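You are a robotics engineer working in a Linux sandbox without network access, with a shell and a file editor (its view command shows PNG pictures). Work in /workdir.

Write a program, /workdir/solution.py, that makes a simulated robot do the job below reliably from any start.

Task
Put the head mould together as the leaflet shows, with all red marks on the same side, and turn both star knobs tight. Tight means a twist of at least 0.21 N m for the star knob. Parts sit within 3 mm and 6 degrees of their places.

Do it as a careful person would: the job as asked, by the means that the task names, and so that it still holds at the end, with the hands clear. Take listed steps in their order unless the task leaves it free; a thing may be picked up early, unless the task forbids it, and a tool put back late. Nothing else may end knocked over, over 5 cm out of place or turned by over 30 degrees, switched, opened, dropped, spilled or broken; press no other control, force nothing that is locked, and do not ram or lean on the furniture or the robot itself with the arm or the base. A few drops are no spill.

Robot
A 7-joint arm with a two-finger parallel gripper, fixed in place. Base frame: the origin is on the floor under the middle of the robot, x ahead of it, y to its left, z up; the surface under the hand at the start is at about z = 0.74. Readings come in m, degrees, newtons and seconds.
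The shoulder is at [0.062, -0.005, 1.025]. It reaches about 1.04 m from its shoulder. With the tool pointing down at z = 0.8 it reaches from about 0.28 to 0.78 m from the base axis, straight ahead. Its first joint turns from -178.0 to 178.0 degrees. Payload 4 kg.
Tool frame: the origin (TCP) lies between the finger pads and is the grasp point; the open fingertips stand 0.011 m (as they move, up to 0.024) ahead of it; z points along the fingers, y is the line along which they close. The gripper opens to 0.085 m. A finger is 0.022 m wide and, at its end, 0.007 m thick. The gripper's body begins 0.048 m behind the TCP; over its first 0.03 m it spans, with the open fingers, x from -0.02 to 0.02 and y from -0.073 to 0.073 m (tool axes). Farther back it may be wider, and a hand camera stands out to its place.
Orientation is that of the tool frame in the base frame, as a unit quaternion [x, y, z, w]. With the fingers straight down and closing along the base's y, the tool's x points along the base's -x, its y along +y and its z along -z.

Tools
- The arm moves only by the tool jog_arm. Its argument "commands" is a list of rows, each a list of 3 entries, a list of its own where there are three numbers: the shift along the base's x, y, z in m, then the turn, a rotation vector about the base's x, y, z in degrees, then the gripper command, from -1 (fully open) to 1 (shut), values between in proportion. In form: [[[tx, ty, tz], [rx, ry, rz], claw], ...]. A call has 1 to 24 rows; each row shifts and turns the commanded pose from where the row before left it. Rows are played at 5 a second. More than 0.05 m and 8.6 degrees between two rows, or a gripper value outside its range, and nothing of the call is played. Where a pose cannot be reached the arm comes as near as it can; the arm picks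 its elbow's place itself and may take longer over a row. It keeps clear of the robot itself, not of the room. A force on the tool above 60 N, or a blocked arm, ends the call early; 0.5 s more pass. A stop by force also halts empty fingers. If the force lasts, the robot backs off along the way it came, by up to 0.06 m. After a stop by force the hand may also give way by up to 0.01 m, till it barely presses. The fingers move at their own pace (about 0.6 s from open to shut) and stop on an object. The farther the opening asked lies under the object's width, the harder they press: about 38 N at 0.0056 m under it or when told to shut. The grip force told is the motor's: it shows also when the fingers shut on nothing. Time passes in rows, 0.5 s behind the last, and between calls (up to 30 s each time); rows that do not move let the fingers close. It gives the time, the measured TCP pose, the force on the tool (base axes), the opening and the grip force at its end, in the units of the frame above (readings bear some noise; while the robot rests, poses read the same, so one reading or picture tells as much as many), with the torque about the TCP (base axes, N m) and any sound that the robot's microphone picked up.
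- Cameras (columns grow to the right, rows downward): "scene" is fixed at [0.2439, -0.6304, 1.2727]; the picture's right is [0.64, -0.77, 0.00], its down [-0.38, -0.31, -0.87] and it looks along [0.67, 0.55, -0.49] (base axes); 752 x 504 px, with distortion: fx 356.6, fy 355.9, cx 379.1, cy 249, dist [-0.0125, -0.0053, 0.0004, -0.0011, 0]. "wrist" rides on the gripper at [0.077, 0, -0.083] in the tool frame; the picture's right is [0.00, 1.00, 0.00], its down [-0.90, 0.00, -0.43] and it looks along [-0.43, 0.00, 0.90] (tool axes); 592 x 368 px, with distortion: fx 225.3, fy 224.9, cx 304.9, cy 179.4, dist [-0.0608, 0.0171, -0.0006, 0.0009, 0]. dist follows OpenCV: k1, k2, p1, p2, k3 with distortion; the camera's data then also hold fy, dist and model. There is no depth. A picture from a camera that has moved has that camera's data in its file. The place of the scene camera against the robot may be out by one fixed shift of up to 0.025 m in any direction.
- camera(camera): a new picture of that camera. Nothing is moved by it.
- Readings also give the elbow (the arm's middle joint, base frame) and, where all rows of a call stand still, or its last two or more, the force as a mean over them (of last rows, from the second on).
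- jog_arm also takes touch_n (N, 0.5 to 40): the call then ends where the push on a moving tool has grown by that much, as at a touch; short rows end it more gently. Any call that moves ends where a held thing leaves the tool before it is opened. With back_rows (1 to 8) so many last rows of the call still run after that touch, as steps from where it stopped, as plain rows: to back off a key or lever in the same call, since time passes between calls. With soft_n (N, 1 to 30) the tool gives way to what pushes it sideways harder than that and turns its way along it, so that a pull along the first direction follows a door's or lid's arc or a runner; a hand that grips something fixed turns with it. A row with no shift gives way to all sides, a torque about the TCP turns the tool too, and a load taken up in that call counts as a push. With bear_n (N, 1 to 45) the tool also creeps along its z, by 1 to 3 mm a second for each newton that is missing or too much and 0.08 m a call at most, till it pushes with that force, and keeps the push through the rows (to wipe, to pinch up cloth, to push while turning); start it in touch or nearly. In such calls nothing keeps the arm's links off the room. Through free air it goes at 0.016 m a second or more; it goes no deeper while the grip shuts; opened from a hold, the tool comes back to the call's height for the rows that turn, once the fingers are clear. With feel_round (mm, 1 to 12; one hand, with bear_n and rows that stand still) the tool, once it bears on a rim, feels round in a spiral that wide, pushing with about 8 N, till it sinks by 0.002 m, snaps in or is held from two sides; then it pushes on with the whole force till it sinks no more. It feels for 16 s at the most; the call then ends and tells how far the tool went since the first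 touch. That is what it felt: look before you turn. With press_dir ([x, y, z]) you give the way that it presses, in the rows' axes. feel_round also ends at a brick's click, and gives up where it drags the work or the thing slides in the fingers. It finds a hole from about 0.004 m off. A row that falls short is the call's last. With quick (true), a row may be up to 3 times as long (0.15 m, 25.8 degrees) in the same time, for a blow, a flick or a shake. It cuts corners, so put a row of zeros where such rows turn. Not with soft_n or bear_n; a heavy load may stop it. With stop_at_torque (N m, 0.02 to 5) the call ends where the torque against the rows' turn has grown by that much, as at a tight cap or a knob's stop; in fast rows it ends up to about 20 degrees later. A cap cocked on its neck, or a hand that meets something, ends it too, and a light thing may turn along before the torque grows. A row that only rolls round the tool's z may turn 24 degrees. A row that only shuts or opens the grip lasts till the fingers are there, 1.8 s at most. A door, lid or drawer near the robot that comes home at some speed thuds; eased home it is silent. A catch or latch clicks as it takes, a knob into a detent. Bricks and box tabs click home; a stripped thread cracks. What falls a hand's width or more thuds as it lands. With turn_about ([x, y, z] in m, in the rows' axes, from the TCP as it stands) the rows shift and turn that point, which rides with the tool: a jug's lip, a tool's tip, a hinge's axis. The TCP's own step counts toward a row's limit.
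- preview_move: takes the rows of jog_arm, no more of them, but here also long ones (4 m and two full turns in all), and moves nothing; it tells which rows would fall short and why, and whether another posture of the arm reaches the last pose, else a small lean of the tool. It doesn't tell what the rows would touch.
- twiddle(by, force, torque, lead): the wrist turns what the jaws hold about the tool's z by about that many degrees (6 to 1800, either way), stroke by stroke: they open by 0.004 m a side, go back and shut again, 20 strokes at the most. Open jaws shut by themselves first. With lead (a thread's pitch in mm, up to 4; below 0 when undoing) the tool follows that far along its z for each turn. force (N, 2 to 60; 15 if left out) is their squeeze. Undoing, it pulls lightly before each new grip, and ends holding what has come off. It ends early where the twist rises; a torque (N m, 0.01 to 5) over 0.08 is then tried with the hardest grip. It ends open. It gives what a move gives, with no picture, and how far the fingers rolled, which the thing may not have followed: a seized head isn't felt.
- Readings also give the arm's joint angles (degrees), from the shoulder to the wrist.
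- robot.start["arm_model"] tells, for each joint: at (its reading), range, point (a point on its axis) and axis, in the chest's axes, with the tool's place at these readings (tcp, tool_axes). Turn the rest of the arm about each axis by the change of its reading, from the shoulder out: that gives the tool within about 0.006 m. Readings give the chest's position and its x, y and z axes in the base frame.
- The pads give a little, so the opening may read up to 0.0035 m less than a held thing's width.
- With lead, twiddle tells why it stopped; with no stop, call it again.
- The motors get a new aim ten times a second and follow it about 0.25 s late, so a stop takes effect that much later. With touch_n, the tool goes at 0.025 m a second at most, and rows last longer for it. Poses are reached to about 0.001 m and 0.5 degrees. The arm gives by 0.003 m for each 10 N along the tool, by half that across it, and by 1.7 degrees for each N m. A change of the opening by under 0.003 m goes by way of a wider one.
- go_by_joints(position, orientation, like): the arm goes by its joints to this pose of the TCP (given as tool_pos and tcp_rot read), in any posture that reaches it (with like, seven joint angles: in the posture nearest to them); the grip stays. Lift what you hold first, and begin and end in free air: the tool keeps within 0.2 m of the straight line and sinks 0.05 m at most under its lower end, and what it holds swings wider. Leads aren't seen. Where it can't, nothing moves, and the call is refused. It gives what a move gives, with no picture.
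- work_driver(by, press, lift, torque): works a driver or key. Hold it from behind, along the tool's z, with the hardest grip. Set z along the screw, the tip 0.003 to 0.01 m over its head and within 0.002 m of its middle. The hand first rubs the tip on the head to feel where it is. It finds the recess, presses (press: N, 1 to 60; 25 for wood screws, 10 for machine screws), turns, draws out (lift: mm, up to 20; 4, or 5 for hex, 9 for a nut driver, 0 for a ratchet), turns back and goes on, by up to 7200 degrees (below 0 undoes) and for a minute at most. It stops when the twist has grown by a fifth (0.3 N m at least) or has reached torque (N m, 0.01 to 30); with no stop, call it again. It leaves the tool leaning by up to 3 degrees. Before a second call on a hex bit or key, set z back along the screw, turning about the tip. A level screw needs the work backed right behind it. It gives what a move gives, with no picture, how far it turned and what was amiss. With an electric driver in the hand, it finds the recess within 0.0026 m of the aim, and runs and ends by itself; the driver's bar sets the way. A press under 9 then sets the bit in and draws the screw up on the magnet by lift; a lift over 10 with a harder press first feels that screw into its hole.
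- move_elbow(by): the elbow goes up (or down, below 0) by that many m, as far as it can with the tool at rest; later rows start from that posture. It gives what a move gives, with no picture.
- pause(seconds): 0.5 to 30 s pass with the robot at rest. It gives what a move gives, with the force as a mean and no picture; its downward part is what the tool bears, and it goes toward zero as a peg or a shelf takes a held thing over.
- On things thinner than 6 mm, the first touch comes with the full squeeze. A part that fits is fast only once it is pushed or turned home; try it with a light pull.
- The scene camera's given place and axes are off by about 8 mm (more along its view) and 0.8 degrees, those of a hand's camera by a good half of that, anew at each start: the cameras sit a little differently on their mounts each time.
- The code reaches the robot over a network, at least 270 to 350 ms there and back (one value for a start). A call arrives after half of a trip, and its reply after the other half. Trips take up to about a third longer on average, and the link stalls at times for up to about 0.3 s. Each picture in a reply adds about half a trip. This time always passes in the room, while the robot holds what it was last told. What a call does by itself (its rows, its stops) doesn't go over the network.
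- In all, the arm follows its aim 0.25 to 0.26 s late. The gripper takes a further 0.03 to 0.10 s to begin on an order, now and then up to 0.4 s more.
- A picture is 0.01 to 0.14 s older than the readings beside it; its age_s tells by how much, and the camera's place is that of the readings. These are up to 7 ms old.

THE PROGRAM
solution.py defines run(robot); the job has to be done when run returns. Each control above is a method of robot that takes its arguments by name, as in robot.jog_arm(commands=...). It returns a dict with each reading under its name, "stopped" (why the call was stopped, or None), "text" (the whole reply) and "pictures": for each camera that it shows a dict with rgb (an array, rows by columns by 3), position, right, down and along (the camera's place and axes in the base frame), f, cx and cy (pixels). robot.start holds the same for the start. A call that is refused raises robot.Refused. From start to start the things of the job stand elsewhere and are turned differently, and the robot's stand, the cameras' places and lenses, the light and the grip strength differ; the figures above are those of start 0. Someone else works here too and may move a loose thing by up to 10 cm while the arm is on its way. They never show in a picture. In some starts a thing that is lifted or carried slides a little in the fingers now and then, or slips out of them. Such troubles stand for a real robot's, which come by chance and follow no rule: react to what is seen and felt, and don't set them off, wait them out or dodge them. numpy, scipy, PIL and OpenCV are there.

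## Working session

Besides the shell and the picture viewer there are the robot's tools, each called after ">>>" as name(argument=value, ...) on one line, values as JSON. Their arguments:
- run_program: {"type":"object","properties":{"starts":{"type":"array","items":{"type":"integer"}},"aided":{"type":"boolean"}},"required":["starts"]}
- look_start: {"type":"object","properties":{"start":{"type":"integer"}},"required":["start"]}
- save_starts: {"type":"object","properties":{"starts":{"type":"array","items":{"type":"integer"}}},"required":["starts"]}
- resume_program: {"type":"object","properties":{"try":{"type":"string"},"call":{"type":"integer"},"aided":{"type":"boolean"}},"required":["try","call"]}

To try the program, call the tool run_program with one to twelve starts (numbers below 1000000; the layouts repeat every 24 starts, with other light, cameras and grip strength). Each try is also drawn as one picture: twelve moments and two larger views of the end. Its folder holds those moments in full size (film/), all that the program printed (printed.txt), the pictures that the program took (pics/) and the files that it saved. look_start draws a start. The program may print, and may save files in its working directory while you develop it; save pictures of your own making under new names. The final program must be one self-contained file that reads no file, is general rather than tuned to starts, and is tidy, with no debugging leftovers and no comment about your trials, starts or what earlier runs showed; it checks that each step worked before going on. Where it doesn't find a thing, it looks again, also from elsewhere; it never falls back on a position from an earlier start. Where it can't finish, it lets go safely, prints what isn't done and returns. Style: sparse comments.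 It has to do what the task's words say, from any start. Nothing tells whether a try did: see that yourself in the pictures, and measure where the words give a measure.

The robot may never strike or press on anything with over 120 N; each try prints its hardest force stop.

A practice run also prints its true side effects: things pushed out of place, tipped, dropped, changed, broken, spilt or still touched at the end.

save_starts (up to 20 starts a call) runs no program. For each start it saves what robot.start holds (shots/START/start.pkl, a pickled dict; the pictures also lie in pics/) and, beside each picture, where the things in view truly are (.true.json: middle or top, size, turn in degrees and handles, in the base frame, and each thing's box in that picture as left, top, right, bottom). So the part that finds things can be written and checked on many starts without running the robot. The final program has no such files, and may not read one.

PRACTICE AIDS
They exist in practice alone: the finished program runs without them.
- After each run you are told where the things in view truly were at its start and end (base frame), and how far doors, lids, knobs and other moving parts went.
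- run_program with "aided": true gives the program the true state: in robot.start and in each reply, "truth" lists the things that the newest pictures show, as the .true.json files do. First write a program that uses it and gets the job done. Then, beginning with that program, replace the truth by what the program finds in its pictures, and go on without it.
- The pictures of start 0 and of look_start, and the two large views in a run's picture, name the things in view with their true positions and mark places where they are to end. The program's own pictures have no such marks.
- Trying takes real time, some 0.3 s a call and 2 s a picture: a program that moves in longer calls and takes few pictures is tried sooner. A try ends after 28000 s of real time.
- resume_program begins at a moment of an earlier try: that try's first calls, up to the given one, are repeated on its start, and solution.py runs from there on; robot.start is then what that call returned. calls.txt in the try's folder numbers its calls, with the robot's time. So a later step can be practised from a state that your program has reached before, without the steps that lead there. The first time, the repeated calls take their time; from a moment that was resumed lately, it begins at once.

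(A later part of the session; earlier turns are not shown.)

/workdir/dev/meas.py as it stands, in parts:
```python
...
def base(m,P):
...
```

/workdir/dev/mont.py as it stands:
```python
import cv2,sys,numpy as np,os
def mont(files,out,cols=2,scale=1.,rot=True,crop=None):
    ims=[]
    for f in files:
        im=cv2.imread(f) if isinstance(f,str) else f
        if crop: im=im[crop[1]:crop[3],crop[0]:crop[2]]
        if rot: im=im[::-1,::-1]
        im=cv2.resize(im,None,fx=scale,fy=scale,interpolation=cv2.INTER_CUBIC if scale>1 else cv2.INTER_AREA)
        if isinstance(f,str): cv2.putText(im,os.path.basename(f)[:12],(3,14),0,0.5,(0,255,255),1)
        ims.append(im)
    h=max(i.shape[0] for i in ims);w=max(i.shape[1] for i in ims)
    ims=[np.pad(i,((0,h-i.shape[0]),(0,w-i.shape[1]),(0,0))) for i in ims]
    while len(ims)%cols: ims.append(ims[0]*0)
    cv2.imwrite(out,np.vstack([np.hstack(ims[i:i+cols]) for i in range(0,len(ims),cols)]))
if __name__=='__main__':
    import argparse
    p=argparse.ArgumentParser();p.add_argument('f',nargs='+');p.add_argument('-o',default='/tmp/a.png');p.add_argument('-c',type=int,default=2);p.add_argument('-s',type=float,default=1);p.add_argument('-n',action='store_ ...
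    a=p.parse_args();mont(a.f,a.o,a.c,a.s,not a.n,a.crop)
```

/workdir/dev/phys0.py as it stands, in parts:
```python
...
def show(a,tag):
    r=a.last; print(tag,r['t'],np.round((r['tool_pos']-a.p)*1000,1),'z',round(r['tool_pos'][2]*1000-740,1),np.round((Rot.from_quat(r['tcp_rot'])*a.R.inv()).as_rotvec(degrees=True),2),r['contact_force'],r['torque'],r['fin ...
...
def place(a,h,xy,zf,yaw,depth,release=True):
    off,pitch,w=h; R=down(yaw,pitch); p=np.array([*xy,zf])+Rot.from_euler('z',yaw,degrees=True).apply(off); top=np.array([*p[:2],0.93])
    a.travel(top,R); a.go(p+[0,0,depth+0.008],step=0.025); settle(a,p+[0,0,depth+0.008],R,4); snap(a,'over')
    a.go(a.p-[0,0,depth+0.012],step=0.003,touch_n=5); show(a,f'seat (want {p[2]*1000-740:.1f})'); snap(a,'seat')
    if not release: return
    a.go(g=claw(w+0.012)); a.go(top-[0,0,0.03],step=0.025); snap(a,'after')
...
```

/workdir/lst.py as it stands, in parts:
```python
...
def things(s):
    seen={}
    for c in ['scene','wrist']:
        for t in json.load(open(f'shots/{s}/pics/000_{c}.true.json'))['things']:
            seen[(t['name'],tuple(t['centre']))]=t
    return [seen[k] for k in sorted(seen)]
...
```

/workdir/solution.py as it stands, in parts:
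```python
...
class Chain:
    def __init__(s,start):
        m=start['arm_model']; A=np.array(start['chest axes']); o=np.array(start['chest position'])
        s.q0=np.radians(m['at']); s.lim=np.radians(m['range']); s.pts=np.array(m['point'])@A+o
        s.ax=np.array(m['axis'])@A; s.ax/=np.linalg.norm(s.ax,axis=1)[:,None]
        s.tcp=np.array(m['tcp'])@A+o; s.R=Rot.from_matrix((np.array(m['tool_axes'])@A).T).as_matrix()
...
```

View /tmp/a.png

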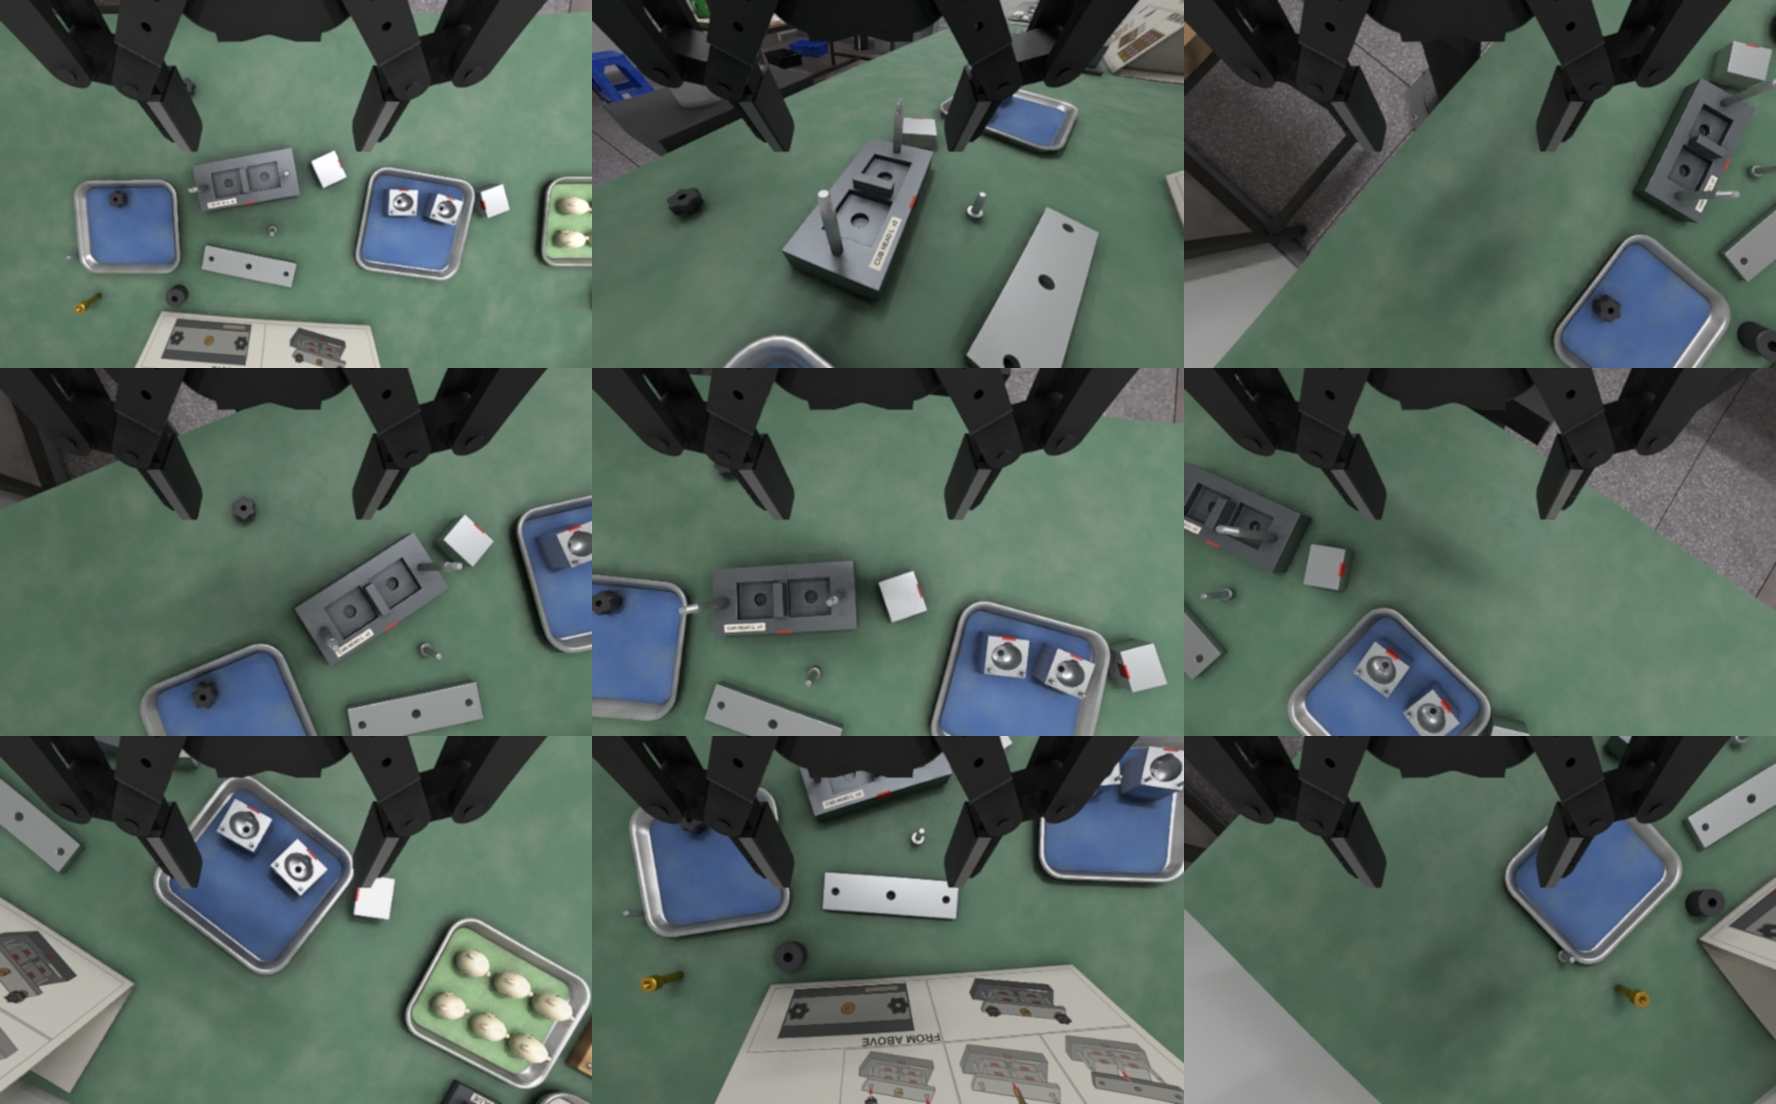

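```bash
mkdir -p /workdir/dev/src && cd /workdir/dev && cp ../solution.py survey_old.py
cat > src/a_geometry.py <<'E'
"""Assembles the head mould. Lengths are in mm, angles in degrees, poses are 4x4 matrices."""
import itertools

import cv2
import numpy as np
from numpy.linalg import inv, norm
from scipy.spatial.transform import Rotation

NOMINAL_TABLE = 740.0
STEEL, GREY, DARK, RED, BRASS, TABLE, MAT = range(7)


# ---------------------------------------------------------------- geometry

def pose(at=(0, 0, 0), yaw=0.0, pitch=0.0, roll=0.0):
    return frame(at, Rotation.from_euler('ZYX', [yaw, pitch, roll], degrees=True))


def frame(at, rotation):
    T = np.eye(4)
    T[:3, :3], T[:3, 3] = rotation.as_matrix(), at
    return T


def moved(T, by):
    T = T.copy()
    T[:3, 3] += by
    return T


def raised(T, by):
    return moved(T, (0, 0, by))


def apply(T, points):
    return np.asarray(points) @ T[:3, :3].T + T[:3, 3]


def turn_between(A, B):
    return Rotation.from_matrix(B[:3, :3] @ A[:3, :3].T).as_rotvec(degrees=True)


def heading(v):
    return np.degrees(np.arctan2(v[1], v[0]))


def direction(angle):
    return np.array([np.cos(np.radians(angle)), np.sin(np.radians(angle)), 0.0])


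def tilt(T):
    return np.degrees(np.arccos(np.clip(T[2, 2], -1, 1)))


def wrap(angle):
    return (angle + 180) % 360 - 180


def unit(v):
    return v / (norm(v, axis=-1, keepdims=True) + 1e-9)


def corners(lo, hi):
    return np.array(list(itertools.product(*zip(lo, hi))), float)


class Shape:
    """Solids that hide things, edges that show in pictures and spots of known colour."""

    def __init__(self, spacing):
        self.spacing = spacing
        self.boxes, self.rods = [], []
        self.edges, self.spots = np.zeros((0, 6)), np.zeros((0, 7))

    def line(self, a, b):
        a, b = np.array(a, float), np.array(b, float)
        n = max(1, round(norm(b - a) / self.spacing))
        points = a + np.outer((np.arange(n) + 0.8) / (n + 0.6), b - a)
        self.edges = np.vstack([self.edges, np.c_[points, np.tile(unit(b - a), (n, 1))]])

    def rectangle(self, x, y, z, length, width):
        for s in (-0.5, 0.5):
            self.line((x - length / 2, y + s * width, z), (x + length / 2, y + s * width, z))
            self.line((x + s * length, y - width / 2, z), (x + s * length, y + width / 2, z))

    def ring(self, x, y, z, diameter, squash=1.0, lobes=0.0):
        def curve(a):
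            r = diameter / 2 + lobes * np.cos(6 * a)
            return np.c_[x + r * np.cos(a), y + squash * r * np.sin(a), np.full(len(a), z)]

        a = np.linspace(0, 2 * np.pi, max(8, round(np.pi * diameter / self.spacing)), endpoint=False)
        self.edges = np.vstack([self.edges, np.c_[curve(a), unit(curve(a + 1e-3) - curve(a))]])

    def paint(self, colour, normal, xs, ys, zs):
        spots = [(*p, *normal, colour) for p in itertools.product(xs, ys, zs)]
        self.spots = np.vstack([self.spots, spots])

    def solid(self, x, y, z0, z1, length, width):
        half = np.array([length, width]) / 2
        self.boxes.append((np.r_[(x, y) - half, z0], np.r_[(x, y) + half, z1]))

    def cage(self, z0, z1, length, width):
        for z in (z0, z1):
            self.rectangle(0, 0, z, length, width)
        for x, y in corners((-length / 2, -width / 2), (length / 2, width / 2)):
            self.line((x, y, z0), (x, y, z1))

    def rod(self, x, y, z0, z1, diameter, colour=None):
        self.rods.append((x, y, z0, z1, diameter / 2))
        if colour is not None:
            for normal in map(direction, range(0, 360, 30)):
                px, py, _ = normal * diameter / 2
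                self.paint(colour, normal, [x + px], [y + py], np.arange(z0 + 3, z1 - 1, 5))

    def hides(self, points, eye, skin=0.2):
        ray = eye - points + 1e-9
        hidden = np.zeros(len(points), bool)
        for lo, hi in self.boxes:
            a, b = (lo + skin - points) / ray, (hi - skin - points) / ray
            hidden |= np.maximum(a, b).min(1) > np.minimum(a, b).max(1).clip(0)
        for x, y, z0, z1, radius in self.rods:
            offset = points[:, :2] - (x, y)
            run = (ray[:, :2] ** 2).sum(1)
            middle = -(offset * ray[:, :2]).sum(1) / run
            half = np.sqrt((middle ** 2 - ((offset ** 2).sum(1) - (radius - skin) ** 2) / run).clip(0))
            a, b = (z0 + skin - points[:, 2]) / ray[:, 2], (z1 - skin - points[:, 2]) / ray[:, 2]
            enter = np.maximum(middle - half, np.minimum(a, b)).clip(0)
            hidden |= np.minimum(middle + half, np.maximum(a, b)) > enter
        return hidden

    def seen_from(self, eye, up):
        """Visible edges and spots. Upright faces mirror the bench, so their colour is left out."""
        edges = [self.edges]
        for x, y, z0, z1, radius in self.rods:
            towards = eye[:2] - (x, y)
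            spread = np.degrees(np.arccos(min(1, radius / (norm(towards) + 1e-9))))
            for side in (-spread, spread):
                px, py, _ = direction(heading(towards) + side) * radius
                heights = np.arange(z0 + self.spacing / 2, z1, self.spacing)
                edges.append(np.reshape([(x + px, y + py, z, 0, 0, 1) for z in heights], (-1, 6)))
        edges = np.vstack(edges)
        end_on = abs((unit(eye - edges[:, :3]) * edges[:, 3:]).sum(1)) > 0.96
        spots = self.spots[(self.spots[:, 3:6] @ up > 0.6) | (self.spots[:, 6] >= DARK)]
        facing = (unit(eye - spots[:, :3]) * spots[:, 3:6]).sum(1) > 0.35
        return edges[~end_on & ~self.hides(edges[:, :3], eye)], spots[facing & ~self.hides(spots[:, :3], eye)]
E
cat > src/b_parts.py <<'E'
# ---------------------------------------------------------------- the parts

def base_shape():
    s = Shape(4.0)
    s.cage(0, 26, 180, 84)
    s.solid(0, 0, 0, 18, 180, 84)
    s.solid(0, 0, 0, 40, 10.4, 40)
    s.rectangle(0, 0, 40, 10.4, 40)
    s.rectangle(-48.3, -33, 26, 48.7, 9.3)
    for side in (-1, 1):
        s.solid(0, side * 32.8, 0, 26, 180, 18.4)
        s.solid(side * 74.8, 0, 0, 26, 30.4, 84)
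        s.rectangle(side * 33, 0, 26, 53.2, 47.2)
        s.ring(side * 33, 0, 18, 17.2)
        s.rod(side * 73, 0, 26, 77, 10)
        s.rod(side * 73, 0, 77, 90, 8)
        s.ring(side * 73, 0, 91.3, 5.9)
    s.paint(GREY, (0, 0, 1), (-80, -40, 0, 40, 80), [34], [26])
    s.paint(GREY, (0, 0, 1), (-82, 40, 80), [-33], [26])
    s.paint(RED, (0, 0, 1), (-5, -2, 2, 5), [-40.7], [26])
    return s


def pin_shape():
    s = Shape(2.0)
    s.rod(0, 0, 0, 8, 16, STEEL)
    s.rod(0, 0, 8, 31, 9, STEEL)
    for z, diameter in ((0, 16), (8, 16), (33, 6)):
        s.ring(0, 0, z, diameter)
    s.paint(STEEL, (0, 0, 1), (-4.3, 4.3), (-4.3, 4.3), [8])
    s.paint(STEEL, (0, 0, 1), (-1, 1), [0], [33])
    s.paint(STEEL, (0, 0, -1), (-3, 3), (-3, 3), [0])
    return s


def block_shape(height, cavity_up):
    s = Shape(3.0)
    s.cage(0, height, 52, 46)
    s.solid(0, 0, 0, height, 52, 46)
    s.ring(0, 0, height if cavity_up else 0, 39, squash=0.833)
    for side in (-1, 1):
        z = height * (side > 0)
        s.paint(STEEL, (0, 0, side), (-21, 21), (-18, -9, 9), [z])
        s.paint(STEEL, (side, 0, 0), [side * 26], (-17, 0, 17), (6, 18))
        s.paint(STEEL, (0, side, 0), (-20, 20), [side * 23], (6, 12, 18))
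        if cavity_up:
            s.rod(side * 20.5, 17.5, height, height + 5, 5)
            s.ring(side * 20.5, 17.5, height + 6, 4)
    s.paint(RED, (0, 0, 1), (-6, -2, 2, 6), [-21.7], [height])
    s.paint(RED, (0, -1, 0), (-5, 0, 5), [-23], [height - 5])
    return s


def plate_shape():
    s = Shape(4.0)
    s.cage(0, 10, 176, 48)
    s.solid(0, 0, 0, 10, 176, 48)
    for z, side in ((0, -1), (10, 1)):
        for x, diameter in ((-73, 11), (0, 13), (73, 11)):
            s.ring(x, 0, z, diameter)
        s.paint(STEEL, (0, 0, side), (-82, -45, 0, 45, 82), (-17, 17), [z])
    return s


def bush_shape():
    s = Shape(2.0)
    s.rod(0, 0, 0, 36, 12, BRASS)
    s.rod(0, 0, 36, 47, 20, BRASS)
    for z, diameter in ((0, 11), (36, 20), (47, 20), (47, 9.6)):
        s.ring(0, 0, z, diameter)
    s.paint(BRASS, (0, 0, 1), (-5, 5), (-5, 5), [47])
    return s


def knob_shape():
    s = Shape(2.0)
    s.rod(0, 0, 0, 7.5, 17, BRASS)
    s.ring(0, 0, 0, 17)
    s.rod(0, 0, 7.5, 19.5, 24.6)
    for angle in range(0, 360, 60):
        x, y, _ = direction(angle) * 11.3
        s.rod(x, y, 7.5, 19.5, 8.6)
        s.paint(DARK, (0, 0, 1), [x], [y], [19.5])
        s.paint(DARK, (0, 0, -1), [x], [y], [7.5])
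        s.paint(DARK, direction(angle), [x * 1.39], [y * 1.39], (11, 16))
        s.paint(BRASS, (0, 0, -1), [x * 0.56], [y * 0.56], [0])
    for z in (7.5, 19.5):
        s.ring(0, 0, z, 28, lobes=1.6)
    for z in (0, 19.5):
        s.ring(0, 0, z, 8.2)
    return s


class Kind:
    """A sort of part: its shape, its symmetry about z and the ways in which it can lie."""

    def __init__(self, name, shape, period, lying=()):
        self.name, self.shape, self.period = name, shape, period
        self.points = shape.edges[:, :3]
        self.size = np.ptp(self.points, axis=0)
        self.centre = np.array([0, 0, self.size[2] / 2])
        self.rests = [self.rest(pitch, roll) for pitch, roll in [(0, 0), *lying]]

    def rest(self, pitch, roll):
        T = pose(pitch=pitch, roll=roll) @ pose(-self.centre)
        return raised(T, -apply(T, self.points)[:, 2].min())


BLOCK_SIDES = [(90, 0), (-90, 0), (0, 90), (0, -90), (180, 0)]
BASE = Kind('mould base', base_shape(), 360)
PIN = Kind('core pin', pin_shape(), 0, [(99, 0)])
LOWER = Kind('lower block', block_shape(26, True), 360, BLOCK_SIDES)
UPPER = Kind('upper block', block_shape(24, False), 360, BLOCK_SIDES)
PLATE = Kind('clamp plate', plate_shape(), 180)
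BUSH = Kind('sprue bush', bush_shape(), 0, [(84, 0), (180, 0)])
KNOB = Kind('star knob', knob_shape(), 60, [(0, 90), (180, 0), (0, 54)])


class Thing:
    def __init__(self, kind, T, score=0.0):
        self.kind, self.T, self.score = kind, T, score

    @property
    def centre(self):
        return apply(self.T, self.kind.centre)

    @property
    def points(self):
        return apply(self.T, self.kind.points)

    def hides(self, points, eye):
        back = inv(self.T)
        return self.kind.shape.hides(apply(back, points), apply(back, eye), skin=-1.0)
E
cat > src/c_vision.py <<'E'
# ---------------------------------------------------------------- seeing

def tip_reach(gap):
    """How far the fingertips stand ahead of the TCP."""
    return 11 + 0.925 * (np.sqrt(57.1 ** 2 - (gap / 2 - 5) ** 2) - 43.05)


def finger_boxes(gap):
    tip, boxes = tip_reach(gap), []
    for half, inner, outer, back, front in ((11, 0, 7.5, 8, 0), (11, 0, 13, 38, 8),
                                            (14, 0, 24, 46, 38), (18, 0, 39, 72, 46)):
        for side in (-1, 1):
            y0, y1 = sorted((side * (gap / 2 + inner), side * (gap / 2 + outer)))
            boxes.append(((-half, y0, tip - back), (half, y1, tip - front)))
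    return boxes


def sample(image, pixels, mode=cv2.INTER_LINEAR):
    return cv2.remap(image, pixels.astype(np.float32), None, mode)


def ramp(x, zero, one):
    return np.clip((x - zero) / (one - zero), 0, 1)


class View:
    """An undistorted wrist picture. `mount` is the shared correction of the camera's given pose."""

    def __init__(self, picture, tool, gap, mount):
        self.K = np.array([[picture['f'], 0, picture['cx']], [0, picture['fy'], picture['cy']], [0, 0, 1]])
        axes = np.array([picture['right'], picture['down'], picture['along']]).T
        self.given = frame(np.array(picture['position']) * 1000, Rotation.from_matrix(axes))
        self.mount, self.tool = mount, tool
        rgb = np.asarray(picture['rgb'], np.float32)
        maps = cv2.initUndistortRectifyMap(self.K, np.array(picture['dist']), None, self.K,
                                           rgb.shape[1::-1], cv2.CV_32FC1)
        rgb = cv2.remap(rgb, *maps, cv2.INTER_CUBIC, borderMode=cv2.BORDER_REPLICATE)
        self.image = cv2.GaussianBlur(rgb.clip(0, 255), (0, 0), 0.6)
        self.clear = self.clear_of_hand(gap)
        self.colours = self.classify()
        self.fine, self.coarse = self.edge_field(0.6, 4.0), self.edge_field(1.6, 3.0)

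    @property
    def T(self):
        return self.given @ self.mount

    @property
    def eye(self):
        return self.T[:3, 3]

    def project(self, points):
        P = (self.K @ inv(self.T)[:3]).astype(points.dtype)
        q = points.reshape(-1, 3) @ P[:, :3].T + P[:, 3]
        return (q[:, :2] / q[:, 2:].clip(1)).reshape(*points.shape[:-1], 2)

    def shows(self, points):
        x, y = np.rint(self.project(points)).astype(int).T
        rows, columns = self.clear.shape
        return self.clear[y.clip(0, rows - 1), x.clip(0, columns - 1)] > 0

    def clear_of_hand(self, gap):
        clear = np.zeros(self.image.shape[:2], np.uint8)
        clear[4:-4, 4:-4] = 1
        for lo, hi in finger_boxes(gap) + [((-20, -73, -90), (20, 73, -48))]:
            pad = 0.5 if hi[0] < 12 else 4
            box = apply(self.tool, corners(np.subtract(lo, pad), np.add(hi, pad)))
            cv2.fillConvexPoly(clear, cv2.convexHull(np.rint(self.project(box)).astype(np.int32)), 0)
        return cv2.erode(clear, np.ones((3, 3), np.uint8))

    def classify(self):
        logs = np.log(self.image + 6)
        u, v, light = logs[..., 0] - logs[..., 1], logs[..., 2] - logs[..., 1], logs.mean(2)
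        green = (u < -0.11) & (v < -0.07) & (self.clear > 0)
        if not green.any():
            return np.zeros((*u.shape, 7), np.float32)
        u, v, light = (c - np.median(c[green]) for c in (u, v, light))
        grey = ramp(np.hypot(u - 0.2, v - 0.18), 0.22, 0.12)
        return np.dstack([grey * ramp(light, -0.7, -0.3),
                          grey,
                          grey * ramp(light, 0.0, -0.35),
                          ramp(u, 0.3, 0.5) * ramp(v, -0.2, -0.05),
                          ramp(u - v, 0.15, 0.35) * ramp(v, 0.05, -0.1),
                          ramp(np.hypot(u, v), 0.17, 0.09),
                          ramp(v - u, 0.2, 0.35)])

    def edge_field(self, blur, floor):
        """Edge direction as a doubled angle, of length near 1 on any clear edge."""
        gx = cv2.Sobel(self.image, cv2.CV_32F, 1, 0, scale=1 / 8)
        gy = cv2.Sobel(self.image, cv2.CV_32F, 0, 1, scale=1 / 8)
        xx, xy, yy = (cv2.GaussianBlur((a * b).sum(2) * self.clear, (0, 0), blur)
                      for a, b in ((gx, gx), (gx, gy), (gy, gy)))
        strength = xx + yy + floor ** 2
        return np.dstack([(yy - xx) / strength, -2 * xy / strength, np.ones_like(xx)]) * self.clear[..., None]

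    def agreement(self, field, points, tangents):
        pixels = self.project(points)
        along = self.project(points + tangents) - pixels
        x, y = along[..., 0], along[..., 1]
        found = sample(field, pixels)
        return (found[..., 0] * (x * x - y * y) + found[..., 1] * 2 * x * y) / (x * x + y * y + 1e-6), found[..., 2]

    def colour_at(self, points, colours):
        pixels = np.rint(self.project(points)).astype(int)
        rows, columns = self.clear.shape
        y, x = pixels[..., 1].clip(0, rows - 1), pixels[..., 0].clip(0, columns - 1)
        return self.colours[y, x, colours.astype(int)] * self.clear[y, x], self.clear[y, x]

    def outline(self, thing, others=()):
        """Edge points, their tangents, spots and their colours that this view should show."""
        T, eye = thing.T, self.eye
        edges, spots = thing.kind.shape.seen_from(apply(inv(T), eye), T[2, :3])
        points = apply(T, np.vstack([edges[:, :3], spots[:, :3]]))
        shown = self.shows(points)
        for other in others:
            shown &= ~other.hides(points, eye)
        n = len(edges)
        return (points[:n][shown[:n]], edges[shown[:n], 3:] @ T[:3, :3].T,
                points[n:][shown[n:]], spots[shown[n:], 6])

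    def edge_offsets(self, points, tangents, reach):
        """Normals of the projected edges, and how far along them the picture's edges lie."""
        pixels = self.project(points)
        along = unit(self.project(points + 0.1 * tangents) - pixels)
        normals = along[:, ::-1] * (-1, 1)
        steps = np.arange(-reach - 1, reach + 1.01, 0.25)
        lines = pixels[:, None] + steps[:, None] * normals[:, None]
        profile = sum(sample(self.image, lines + k * along[:, None], cv2.INTER_CUBIC) for k in (-1, 0, 1)) / 3
        slope = norm(profile[:, 4:] - profile[:, :-4], axis=2)
        before, here, after, steps = slope[:, :-2], slope[:, 1:-1], slope[:, 2:], steps[3:-3]
        peaks = (here >= before) & (here > after) & (here > 4)
        peaks &= sample(self.clear, lines[:, 3:-3], cv2.INTER_NEAREST) > 0
        best = (peaks * np.sqrt(here) * np.exp(-(steps / reach) ** 2)).argmax(1)
        a, b, c = (x[np.arange(len(best)), best] for x in (before, here, after))
        return normals, steps[best] + 0.125 * (a - c) / np.minimum(a - 2 * b + c, -1e-6), peaks.any(1)


def match(thing, views, others=()):
    """How well edges and colours bear the thing out, from 0 to 1."""
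    sums = np.zeros(4)
    for view in views:
        points, tangents, spots, colours = view.outline(thing, others)
        if len(points) > 5:
            weight = (250 / norm(view.eye - thing.centre)) ** 2
            edge, _ = view.agreement(view.fine, points[None], tangents[None])
            _, offsets, found = view.edge_offsets(points, tangents, 1.5)
            edge = edge[0].clip(0) * found * ramp(abs(offsets), 1.5, 0.5)
            colour, _ = view.colour_at(spots, colours)
            sums += weight * np.array([edge.sum(), len(edge), colour.sum(), len(colour)])
    return sums[0] / (sums[1] + 4) * (sums[2] + 0.5) / (sums[3] + 0.6)


def refine(thing, views, slack, others=(), reaches=(4, 2.5, 1.5, 1.5), axes=np.eye(3), mount=None):
    """Pulls the thing's edges onto those in the views.

    `slack` is the expected error along and about `axes`. A given `mount` is fitted too, in place.
    """
    thing = Thing(thing.kind, thing.T)
    slack = np.r_[slack, (4, 4, 4, 0.6, 0.6, 0.6) if mount is not None else ()]
    stiffness, total = np.diag(1 / slack ** 2), np.zeros(len(slack))
    for reach in reaches:
        rows, errors, centre = [], [], thing.centre
        for view in views:
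            points, tangents, _, _ = view.outline(thing, others)
            if len(points) < 6:
                continue
            normals, offsets, found = view.edge_offsets(points, tangents, reach)
            local = apply(inv(view.T), points)
            pull = normals * np.diag(view.K)[:2] / local[:, 2:]
            pull = np.c_[pull, -(pull * local[:, :2]).sum(1) / local[:, 2]]
            push = pull @ view.T[:3, :3].T
            row = np.c_[push @ axes, np.radians(np.cross(points - centre, push)) @ axes,
                        -pull, -np.radians(np.cross(local, pull))]
            rows.append(row[found, :len(slack)])
            errors.append(offsets[found])
        if not rows:
            break
        J, error, step = np.vstack(rows), np.concatenate(errors), np.zeros(len(slack))
        for _ in range(10):
            weighted = J.T / (1 + ((error - J @ step) / max(0.4, reach / 4)) ** 2)
            step = np.linalg.solve(weighted @ J + stiffness, weighted @ error - stiffness @ total)
        total += step
        turn = Rotation.from_rotvec(axes @ step[3:6], degrees=True)
        thing.T = frame(centre + axes @ step[:3], turn) @ moved(thing.T, -centre)
        if mount is not None:
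            mount[:] = mount @ frame(step[6:9], Rotation.from_rotvec(step[9:], degrees=True))
    thing.score = match(thing, views, others)
    return thing


class Template:
    """A kind's outlines in one resting pose from all sides, for trying many places at once."""

    def __init__(self, kind, rest):
        self.kind, self.rest = kind, rest
        period = kind.period if abs(rest[2, 2]) > 0.99 else 360
        self.yaws = np.arange(0, max(period, 1), 4 if kind.size[0] > 100 else 10)
        edges, spots = [], []
        for zenith, azimuth in itertools.product(range(4, 72, 8), range(0, 360, 15)):
            eye = pose(yaw=azimuth, pitch=zenith)[:3, 2] * 320
            e, s = kind.shape.seen_from(apply(inv(rest), eye), rest[2, :3])
            s = s if len(s) else kind.shape.spots
            e, s = (x[np.linspace(0, len(x) - 1, n).round().astype(int)] for x, n in ((e, 48), (s, 10)))
            edges.append(np.c_[apply(rest, e[:, :3]), e[:, 3:] @ rest[:3, :3].T])
            spots.append(np.c_[apply(rest, s[:, :3]), s[:, 6]])
        self.edges = np.reshape(edges, (9, 24, -1, 6)).astype(np.float32)
        self.spots = np.reshape(spots, (9, 24, -1, 4)).astype(np.float32)

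    def scores(self, views, places, yaw):
        spin = pose(yaw=yaw)[:3, :3].T.astype(np.float32)
        points, tangents, spots = self.edges[..., :3] @ spin, self.edges[..., 3:] @ spin, self.spots[..., :3] @ spin

        def colour(view, side, at):
            return view.colour_at(spots[side] + at, self.spots[side][..., 3])

        def edge(view, side, at):
            return view.agreement(view.coarse, points[side] + at, tangents[side])

        result = np.ones(len(places))
        for measure, doubt in ((colour, 0.3), (edge, 3)):
            total, count = np.zeros(len(places)), np.full(len(places), float(doubt))
            for view in views:
                index = np.flatnonzero((result > 0.45) & view.shows(places))[:32000]
                if len(index):
                    ray = view.eye - places[index]
                    zenith = np.degrees(np.arccos(unit(ray)[:, 2]))
                    side = (zenith // 8).clip(0, 8).astype(int), np.rint((heading(ray.T) - yaw) / 15).astype(int) % 24
                    value, shown = measure(view, side, places[index, None])
                    weight = (250 / norm(ray, axis=1)) ** 2
                    total[index] += weight * value.sum(1)
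                    count[index] += weight * shown.sum(1)
            result *= total / count
        return result

    def search(self, views, places, count):
        """The best few poses on the given places."""
        if not len(places):
            return []
        places = places.astype(np.float32)
        scores = np.array([self.scores(views, places, yaw) for yaw in self.yaws])
        best, found = scores.max(0), []
        while len(found) < count and best.max() > 0.12:
            i = best.argmax()
            found.append(Thing(self.kind, pose(places[i], self.yaws[scores[:, i].argmax()]) @ self.rest, best[i]))
            best[norm(places - places[i], axis=1) < 12] = 0
        return found
E
cat > build.py <<'E'
import glob,sys
src='\n\n'.join(open(f).read() for f in sorted(glob.glob('/workdir/dev/src/*.py')))
open('/workdir/dev/sol.py','w').write(src)
if len(sys.argv)>1:
    extra=''.join('\n\n'+open(f'/workdir/dev/{f}').read() for f in sys.argv[1:] if f!='final')
    open('/workdir/solution.py','w').write(src+extra)
E
cat > tv.py <<'E'
import pickle,time,sys,os
from sol import *
from mont import mont
np.set_printoptions(precision=2,suppress=True,linewidth=170)
def toolof(r): return frame(np.array(r['tool_pos'])*1000,Rotation.from_quat(r['tcp_rot']))
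def load(d,mount=None):
    L=pickle.load(open(f'/workdir/runs/{d}/log.pkl','rb')); mount=np.eye(4) if mount is None else mount
    V=[]
    for tag,r,p,t in L:
        v=View(p,toolof(r),r['finger_gap']*1000,mount); v.tag=tag; v.truth=t; V.append(v)
    return V,mount
KN={'mould base':BASE,'core pin':PIN,'lower mould block':LOWER,'upper mould block':UPPER,'clamp plate':PLATE,'sprue bush':BUSH,'star knob':KNOB}
def truth(V):
    seen={}
    for v in V:
        for t in v.truth or []: seen[(t['name'],tuple(t['centre']))]=t
    return [Thing(KN[t['name']],pose((t['centre'][0]*1000,t['centre'][1]*1000,t['foot_top_z'][0]*1000),t['yaw'])) for t in seen.values() if t['name'] in KN]
def draw(v,things,sc=1,crop=None,others=False,mask=True):
    im=v.image[...,::-1].clip(0,255).astype(np.uint8).copy()
    im=(255*(im/255.)**0.75).astype(np.uint8)
    if mask: im[v.clear==0,2]+=40
    lo=np.zeros(2)
    if crop:
        c=v.project(things[0].centre); lo=np.clip(c-crop,0,np.array(im.shape[1::-1])-2*crop).astype(int); im=im[lo[1]:lo[1]+2*crop,lo[0]:lo[0]+2*crop]
    im=cv2.resize(im,None,fx=sc,fy=sc,interpolation=cv2.INTER_CUBIC)
    for t in things:
        p=v.outline(t,[o for o in things if o is not t] if others else ())[0]
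        for q in (v.project(p)-lo+0.5)*sc-0.5:
            cv2.circle(im,(int(round(q[0])),int(round(q[1]))),1 if sc>2 else 0,(255,0,255),-1)
    return im
def desc(t): return f"{t.kind.name[:11]:11s} {t.T[:3,3]} yaw {heading(t.T[:3,0]):.1f} tilt {tilt(t.T):.1f} s {t.score:.2f}"
E
python3 build.py; cat > /tmp/t.py <<'E'
from tv import *
t0=time.time(); TB=Template(BASE,BASE.rests[0]); print(time.time()-t0)
for s in (2,3,5,7,10,11,12,19):
    V,mount=load(f'012_start{s}'); tr=truth(V); b=[t for t in tr if t.kind is BASE][0]
    hv=[v for v in V if v.tag=='high'][-1]
    g=np.mgrid[200:900:4,-800:600:4].reshape(2,-1).T; P=np.c_[g,np.full(len(g),740.)]
    ok=np.ones(len(P),bool)
    for a in range(0,360,45): 
        c,sh=hv.colour_at(P+direction(a)*25+(0,0,26),np.full(len(P),GREY)); ok&=(c>0.5)|(sh==0)
    P=P[ok&hv.shows(P)]
    t0=time.time(); c=TB.search([hv],P,4); t1=time.time()
    r=[refine(x,[hv],(20,20,5,1,1,10)) for x in c]
    print(s,len(P),round(t1-t0,1),'truth',desc(b)); print('   ',[(round(x.score,2),round(y.score,2)) for x,y in zip(c,r)])
    r=max(r,key=lambda x:x.score); print('   ',desc(r))
    cal=[v for v in V if v.tag=='cal']+[hv]
    r=refine(r,cal,(20,20,10,.01,.01,10),reaches=(10,8,6,4,3,2,1.5,1.5),mount=mount); print('   ',desc(r),mount[:3,3],turn_between(np.eye(4),mount))
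    r=refine(r,V,(20,20,10,.01,.01,10),reaches=(2,1.5,1.5),mount=mount); print('   ',desc(r),mount[:3,3],turn_between(np.eye(4),mount),time.time()-t1)
    pickle.dump((mount,r.T),open(f'/tmp/cal{s}.pkl','wb'))
E
PYTHONPATH=. python3 /tmp/t.py
```

```text
Traceback (most recent call last):
  File "/tmp/t.py", line 1, in <module>
    from tv import *
  File "/workdir/dev/tv.py", line 2, in <module>
    from sol import *
  File "/workdir/dev/sol.py", line 4, in <module>
    import cv2
ModuleNotFoundError: No module named 'cv2'
```

```bash
cd /workdir/dev; echo $PYTHONPATH; cat > /workdir/dev/py <<'E'
#!/bin/bash
cd /workdir/dev; python3 build.py; PYTHONPATH=/workdir/dev:$PYTHONPATH exec python3 "$@"
E
chmod +x py; ./py /tmp/t.py
```

```text
0.345583438873291
2 2293 0.5 truth mould base  [533.  31. 740.] yaw -180.0 tilt 0.0 s 0.00
    [(np.float64(0.54), np.float64(0.81)), (np.float64(0.29), np.float64(0.31)), (np.float64(0.28), np.float64(0.35)), (np.float64(0.27), np.float64(0.29))]
    mould base  [533.19  38.82 737.73] yaw 179.6 tilt 0.4 s 0.81
    mould base  [533.35  31.23 739.85] yaw -179.7 tilt 0.4 s 0.76 [ 4.13 -2.59 -2.17] [-0.23  0.47 -0.74]
    mould base  [533.36  31.24 740.  ] yaw -180.0 tilt 0.4 s 0.76 [ 4.68 -2.03 -1.77] [-0.09  0.33 -0.5 ] 0.5430676937103271
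3 2721 0.5 truth mould base  [523. -66. 740.] yaw 100.0 tilt 0.0 s 0.00
    [(np.float64(0.59), np.float64(0.71)), (np.float64(0.31), np.float64(0.32)), (np.float64(0.3), np.float64(0.38)), (np.float64(0.26), np.float64(0.2))]
    mould base  [526.37 -71.88 735.07] yaw 99.7 tilt 0.1 s 0.71
    mould base  [523.21 -66.09 740.15] yaw 99.6 tilt 0.1 s 0.75 [-4.92  1.42 -6.36] [-0.18 -0.13  0.11]
    mould base  [523.2  -66.07 740.05] yaw 99.6 tilt 0.1 s 0.74 [-4.53  1.32 -6.42] [-0.2  -0.23  0.1 ] 0.36063504219055176
5 2259 0.3 truth mould base  [513.  10. 740.] yaw -103.0 tilt 0.0 s 0.00
    [(np.float64(0.51), np.float64(0.75)), (np.float64(0.35), np.float64(0.44)), (np.float64(0.31), np.float64(0.48)), (np.float64(0.28), np.float64(0.23))]
    mould base  [514.37   4.87 738.72] yaw -102.5 tilt 0.6 s 0.75
    mould base  [512.81  10.25 740.02] yaw -102.8 tilt 0.6 s 0.73 [-3.09 -2.92 -1.64] [-0.61 -0.31  0.48]
    mould base  [512.83  10.2  740.27] yaw -102.5 tilt 0.5 s 0.72 [-2.73 -2.18 -1.5 ] [-0.43 -0.41  0.14] 0.35604333877563477
7 2303 0.4 truth mould base  [459. -41. 740.] yaw 163.0 tilt 0.0 s 0.00
    [(np.float64(0.61), np.float64(0.69)), (np.float64(0.34), np.float64(0.28)), (np.float64(0.28), np.float64(0.3)), (np.float64(0.27), np.float64(0.33))]
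    mould base  [460.63 -47.42 743.83] yaw 163.3 tilt 0.5 s 0.69
    mould base  [458.84 -41.17 740.08] yaw 163.0 tilt 0.5 s 0.72 [-3.81  0.14  3.92] [-0.24 -0.28  0.38]
    mould base  [458.92 -41.15 740.33] yaw 163.2 tilt 0.5 s 0.72 [-3.54  0.28  3.74] [-0.24 -0.34  0.18] 0.42226076126098633
10 2483 0.4 truth mould base  [507.  59. 740.] yaw 16.0 tilt 0.0 s 0.00
    [(np.float64(0.56), np.float64(0.8)), (np.float64(0.34), np.float64(0.33)), (np.float64(0.33), np.float64(0.34)), (np.float64(0.29), np.float64(0.44))]
    mould base  [508.01  67.39 746.09] yaw 16.5 tilt 1.1 s 0.80
    mould base  [507.19  59.8  740.37] yaw 17.3 tilt 1.1 s 0.76 [3.74 0.55 5.65] [ 0.01  0.5  -0.68]
    mould base  [507.23  59.86 740.28] yaw 16.5 tilt 1.1 s 0.75 [3.68 0.29 5.95] [-0.06  0.52  0.1 ] 0.4917876720428467
11 599 0.2 truth mould base  [ 383. -510.  740.] yaw 49.0 tilt 0.0 s 0.00
    [(np.float64(0.54), np.float64(0.69)), (np.float64(0.24), np.float64(0.19)), (np.float64(0.23), np.float64(0.2)), (np.float64(0.2), np.float64(0.16))]
    mould base  [ 383.11 -507.5   752.54] yaw 48.7 tilt 0.5 s 0.69
    mould base  [ 382.74 -510.08  740.  ] yaw 48.5 tilt 0.5 s 0.77 [ 0.6  -1.62 13.09] [-0.08  0.16  0.13]
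    mould base  [ 382.76 -510.08  740.07] yaw 48.5 tilt 0.5 s 0.76 [ 1.   -1.51 13.43] [-0.05  0.05  0.13] 0.5500707626342773
12 1152 0.2 truth mould base  [428.  80. 740.] yaw 68.0 tilt 0.0 s 0.00
    [(np.float64(0.59), np.float64(0.58)), (np.float64(0.33), np.float64(0.17)), (np.float64(0.25), np.float64(0.22)), (np.float64(0.24), np.float64(0.24))]
    mould base  [434.22  80.14 735.21] yaw 67.5 tilt 0.4 s 0.58
    mould base  [427.79  80.67 739.94] yaw 68.1 tilt 0.4 s 0.76 [ 0.04  3.18 -4.59] [-0.34 -0.16 -0.33]
    mould base  [427.81  80.64 740.05] yaw 68.0 tilt 0.4 s 0.75 [ 0.44  3.35 -4.63] [-0.31 -0.27 -0.25] 0.607017993927002
19 1568 0.2 truth mould base  [636.   9. 740.] yaw -98.0 tilt 0.0 s 0.00
    [(np.float64(0.51), np.float64(0.75)), (np.float64(0.32), np.float64(0.4)), (np.float64(0.31), np.float64(0.39)), (np.float64(0.3), np.float64(0.4))]
    mould base  [632.67   7.34 743.3 ] yaw -98.0 tilt 0.2 s 0.75
    mould base  [635.77   9.37 740.07] yaw -98.4 tilt 0.1 s 0.78 [ 1.4  -3.71  4.54] [-0.09 -0.57  0.35]
    mould base  [635.78   9.38 740.16] yaw -98.0 tilt 0.1 s 0.76 [ 1.11 -3.5   4.8 ] [-0.03 -0.5   0.03] 0.3497946262359619
```

```bash
cd /workdir/dev; sed -i 's/(4, 4, 4, 0.6, 0.6, 0.6)/(5, 5, 10, 0.7, 0.7, 0.7)/' src/c_vision.py
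cat > src/d_bench.py <<'E'
# ---------------------------------------------------------------- the bench

CELL, CELLS = 2.0, 720
FLAT = (20, 20, 0.3, 0.01, 0.01, 20)
FREE = (10, 10, 10, 15, 15, 20)


def disc(radius):
    size = 2 * round(radius / CELL) + 1
    return cv2.getStructuringElement(cv2.MORPH_ELLIPSE, (size, size))


def depth_inside(mask):
    return CELL * cv2.distanceTransform(mask.astype(np.uint8), cv2.DIST_L2, 5)


class Bench:
    """Maps of the bench from above, put together from many views."""

    def __init__(self, views, base):
        self.views, self.level = views, base.T[2, 3]
        self.origin = base.T[:2, 3] - CELL * CELLS / 2
        self.weights = [self.steep_part(view) for view in views]
        self.busy = [1 - view.colours[..., [TABLE, MAT]].max(2) for view in views]
        self.map_trays()

    def cells(self, points):
        index = np.rint((np.asarray(points)[..., :2] - self.origin) / CELL).astype(int).clip(0, CELLS - 1)
        return index[..., 1], index[..., 0]

    def places(self, mask, heights):
        rows, columns = np.nonzero(mask)
        return np.c_[self.origin + CELL * np.c_[columns, rows], self.level + heights[mask]]

    def footprint(self, points):
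        mask = np.zeros((CELLS, CELLS), np.uint8)
        cv2.fillConvexPoly(mask, cv2.convexHull(np.int32(np.c_[self.cells(points)[::-1]])), 1)
        return mask

    @staticmethod
    def steep_part(view):
        rows, columns = np.indices(view.clear.shape)
        rays = unit(np.dstack([columns, rows, np.ones_like(rows)]) @ (view.T[:3, :3] @ inv(view.K)).T)
        return np.float32(view.clear * (rays[..., 2] < -0.55))

    def share(self, images, height, unseen=0.0):
        """Mean of the images over the views, on a level plane."""
        plane = np.array([[CELL, 0, self.origin[0]], [0, CELL, self.origin[1]], [0, 0, self.level + height], [0, 0, 1]])
        sums = np.zeros((CELLS, CELLS, 2), np.float32)
        for view, image, weight in zip(self.views, images, self.weights):
            sums += cv2.warpPerspective(np.dstack([image * weight, weight]), view.K @ inv(view.T)[:3] @ plane,
                                        (CELLS, CELLS), flags=cv2.INTER_LINEAR | cv2.WARP_INVERSE_MAP)
        return (sums[..., 0] + unseen * 1e-3) / (sums[..., 1] + 1e-3)

    def map_trays(self):
        blue = self.share([view.colours[..., MAT] for view in self.views], 4) > 0.4
        blue = cv2.morphologyEx(np.uint8(blue), cv2.MORPH_OPEN, disc(2))
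        count, labels, stats, _ = cv2.connectedComponentsWithStats(cv2.morphologyEx(blue, cv2.MORPH_CLOSE, disc(10)))
        floors = np.zeros((CELLS, CELLS), np.uint8)
        for i in range(1, count):
            if stats[i, cv2.CC_STAT_AREA] * CELL ** 2 > 8000:
                box = cv2.boxPoints(cv2.minAreaRect(np.argwhere(labels == i)[:, ::-1].astype(np.int32)))
                cv2.fillConvexPoly(floors, np.int32(np.rint(box)), 1)
        outside = depth_inside(cv2.morphologyEx(floors, cv2.MORPH_OPEN, disc(14)) == 0)
        self.trays = outside < 17
        self.floor = np.float32(4 * (outside < 8))
        self.relief = np.float32(self.trays * (4 + 12 * ramp(outside, 3, 11)))
E
cat > /tmp/t.py <<'E'
from tv import *
ims=[]
for s in (2,3,5,7,10,11,12,19):
    V,mount=load(f'012_start{s}'); tr=truth(V); b=[t for t in tr if t.kind is BASE][0]
    r=refine(b,V[:6],(20,20,10,.01,.01,10),reaches=(10,8,6,4,3,2,1.5,1.5),mount=mount)
    r=refine(r,V,(20,20,10,.01,.01,10),reaches=(2,1.5,1.5),mount=mount); print('   ',desc(r),mount[:3,3],turn_between(np.eye(4),mount))
    pickle.dump((mount,r.T),open(f'/tmp/cal{s}.pkl','wb'))
    print([(t.kind.name[:3],round(float(refine(t,V,FLAT).score),2),round(float(refine(t,V,FREE).T[2,3]),1)) for t in sorted(tr,key=lambda t:t.kind.name)])
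    if s in (3,5):
        t0=time.time();B=Bench(V,r); print(time.time()-t0)
        a=B.share(B.busy,15,1); m=B.share([v.colours[...,MAT] for v in V],4)
        im=np.uint8(255*np.dstack([np.maximum(a,m),a,a]))
        for mk in (B.trays,B.relief>15.9): cv2.drawContours(im,cv2.findContours(np.uint8(mk),cv2.RETR_LIST,cv2.CHAIN_APPROX_NONE)[0],-1,(0,0,255),1)
        ims.append(im[80:640,220:600])
mont(ims,'/tmp/a.png',2,2.,False)
E
./py /tmp/t.py
```

```text
    mould base  [533.36  31.   739.99] yaw -180.0 tilt 0.0 s 0.76 [ 4.52 -2.08 -1.73] [-0.1   0.36 -0.49]
[('cla', 0.84, 740.2), ('cor', 0.59, 740.2), ('cor', 0.42, 741.2), ('low', 0.71, 744.2), ('low', 0.7, 744.4), ('mou', 0.76, 740.0), ('spr', 0.58, 740.2), ('sta', 0.55, 740.7), ('sta', 0.52, 739.7), ('upp', 0.68, 739.5), ('upp', 0.62, 740.4)]
    mould base  [523.14 -66.09 740.03] yaw 99.6 tilt 0.0 s 0.74 [-4.54  1.25 -6.41] [-0.21 -0.23  0.11]
[('cla', 0.77, 740.1), ('cor', 0.61, 739.8), ('cor', 0.27, 740.9), ('low', 0.7, 744.3), ('low', 0.61, 744.5), ('mou', 0.74, 740.0), ('spr', 0.57, 739.6), ('sta', 0.37, 744.8), ('sta', 0.37, 740.2), ('upp', 0.56, 740.2), ('upp', 0.64, 740.3)]
0.28508734703063965
    mould base  [512.58  10.36 740.1 ] yaw -102.5 tilt 0.0 s 0.74 [-2.74 -2.66 -1.28] [-0.53 -0.4   0.13]
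[('cla', 0.85, 740.4), ('cor', 0.5, 740.1), ('cor', 0.49, 744.3), ('low', 0.61, 744.0), ('low', 0.6, 744.3), ('mou', 0.74, 740.1), ('spr', 0.57, 739.9), ('sta', 0.51, 740.3), ('sta', 0.49, 740.0), ('upp', 0.7, 744.1), ('upp', 0.71, 740.2)]
0.2828800678253174
    mould base  [458.93 -40.91 740.2 ] yaw 163.1 tilt 0.0 s 0.73 [-3.49  0.11  3.93] [-0.28 -0.34  0.19]
[('cla', 0.83, 740.6), ('cor', 0.56, 739.9), ('cor', 0.5, 740.0), ('low', 0.64, 744.8), ('low', 0.6, 744.7), ('mou', 0.73, 740.1), ('spr', 0.58, 740.2), ('sta', 0.44, 740.4), ('sta', 0.46, 740.4), ('upp', 0.64, 740.9), ('upp', 0.63, 740.6)]
    mould base  [507.07  59.34 740.2 ] yaw 16.4 tilt 0.0 s 0.78 [ 3.49 -0.42  6.23] [-0.22  0.55  0.13]
[('cla', 0.83, 740.5), ('cor', 0.55, 740.5), ('cor', 0.59, 740.2), ('low', 0.67, 744.9), ('low', 0.7, 744.7), ('mou', 0.78, 740.2), ('spr', 0.64, 740.3), ('sta', 0.47, 740.4), ('sta', 0.53, 740.6), ('upp', 0.76, 740.7), ('upp', 0.68, 740.0)]
    mould base  [ 382.57 -509.93  740.07] yaw 48.5 tilt 0.0 s 0.77 [ 0.96 -1.5  13.34] [-0.05  0.06  0.13]
[('cla', 0.89, 740.1), ('cor', 0.46, 740.3), ('cor', 0.58, 740.3), ('low', 0.68, 744.3), ('low', 0.71, 744.3), ('mou', 0.77, 740.1), ('spr', 0.55, 739.8), ('sta', 0.42, 740.2), ('sta', 0.45, 740.4), ('upp', 0.72, 740.2), ('upp', 0.65, 740.2)]
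    mould base  [427.66  80.5  740.17] yaw 68.0 tilt 0.0 s 0.75 [ 0.36  3.09 -4.51] [-0.37 -0.26 -0.25]
[('cla', 0.84, 740.8), ('cor', 0.44, 740.7), ('cor', 0.53, 740.1), ('low', 0.67, 744.5), ('low', 0.63, 744.5), ('mou', 0.75, 740.2), ('spr', 0.55, 739.6), ('sta', 0.56, 740.5), ('sta', 0.41, 740.1), ('upp', 0.66, 740.4), ('upp', 0.7, 740.2)]
    mould base  [635.72   9.44 740.08] yaw -98.0 tilt 0.0 s 0.76 [ 1.11 -3.62  4.83] [-0.06 -0.5   0.03]
[('cla', 0.91, 740.0), ('cor', 0.57, 740.1), ('cor', 0.6, 740.3), ('low', 0.67, 744.7), ('low', 0.71, 744.5), ('mou', 0.76, 740.1), ('spr', 0.6, 739.6), ('sta', 0.55, 739.7), ('sta', 0.39, 740.3), ('upp', 0.75, 740.4), ('upp', 0.78, 740.3)]
```

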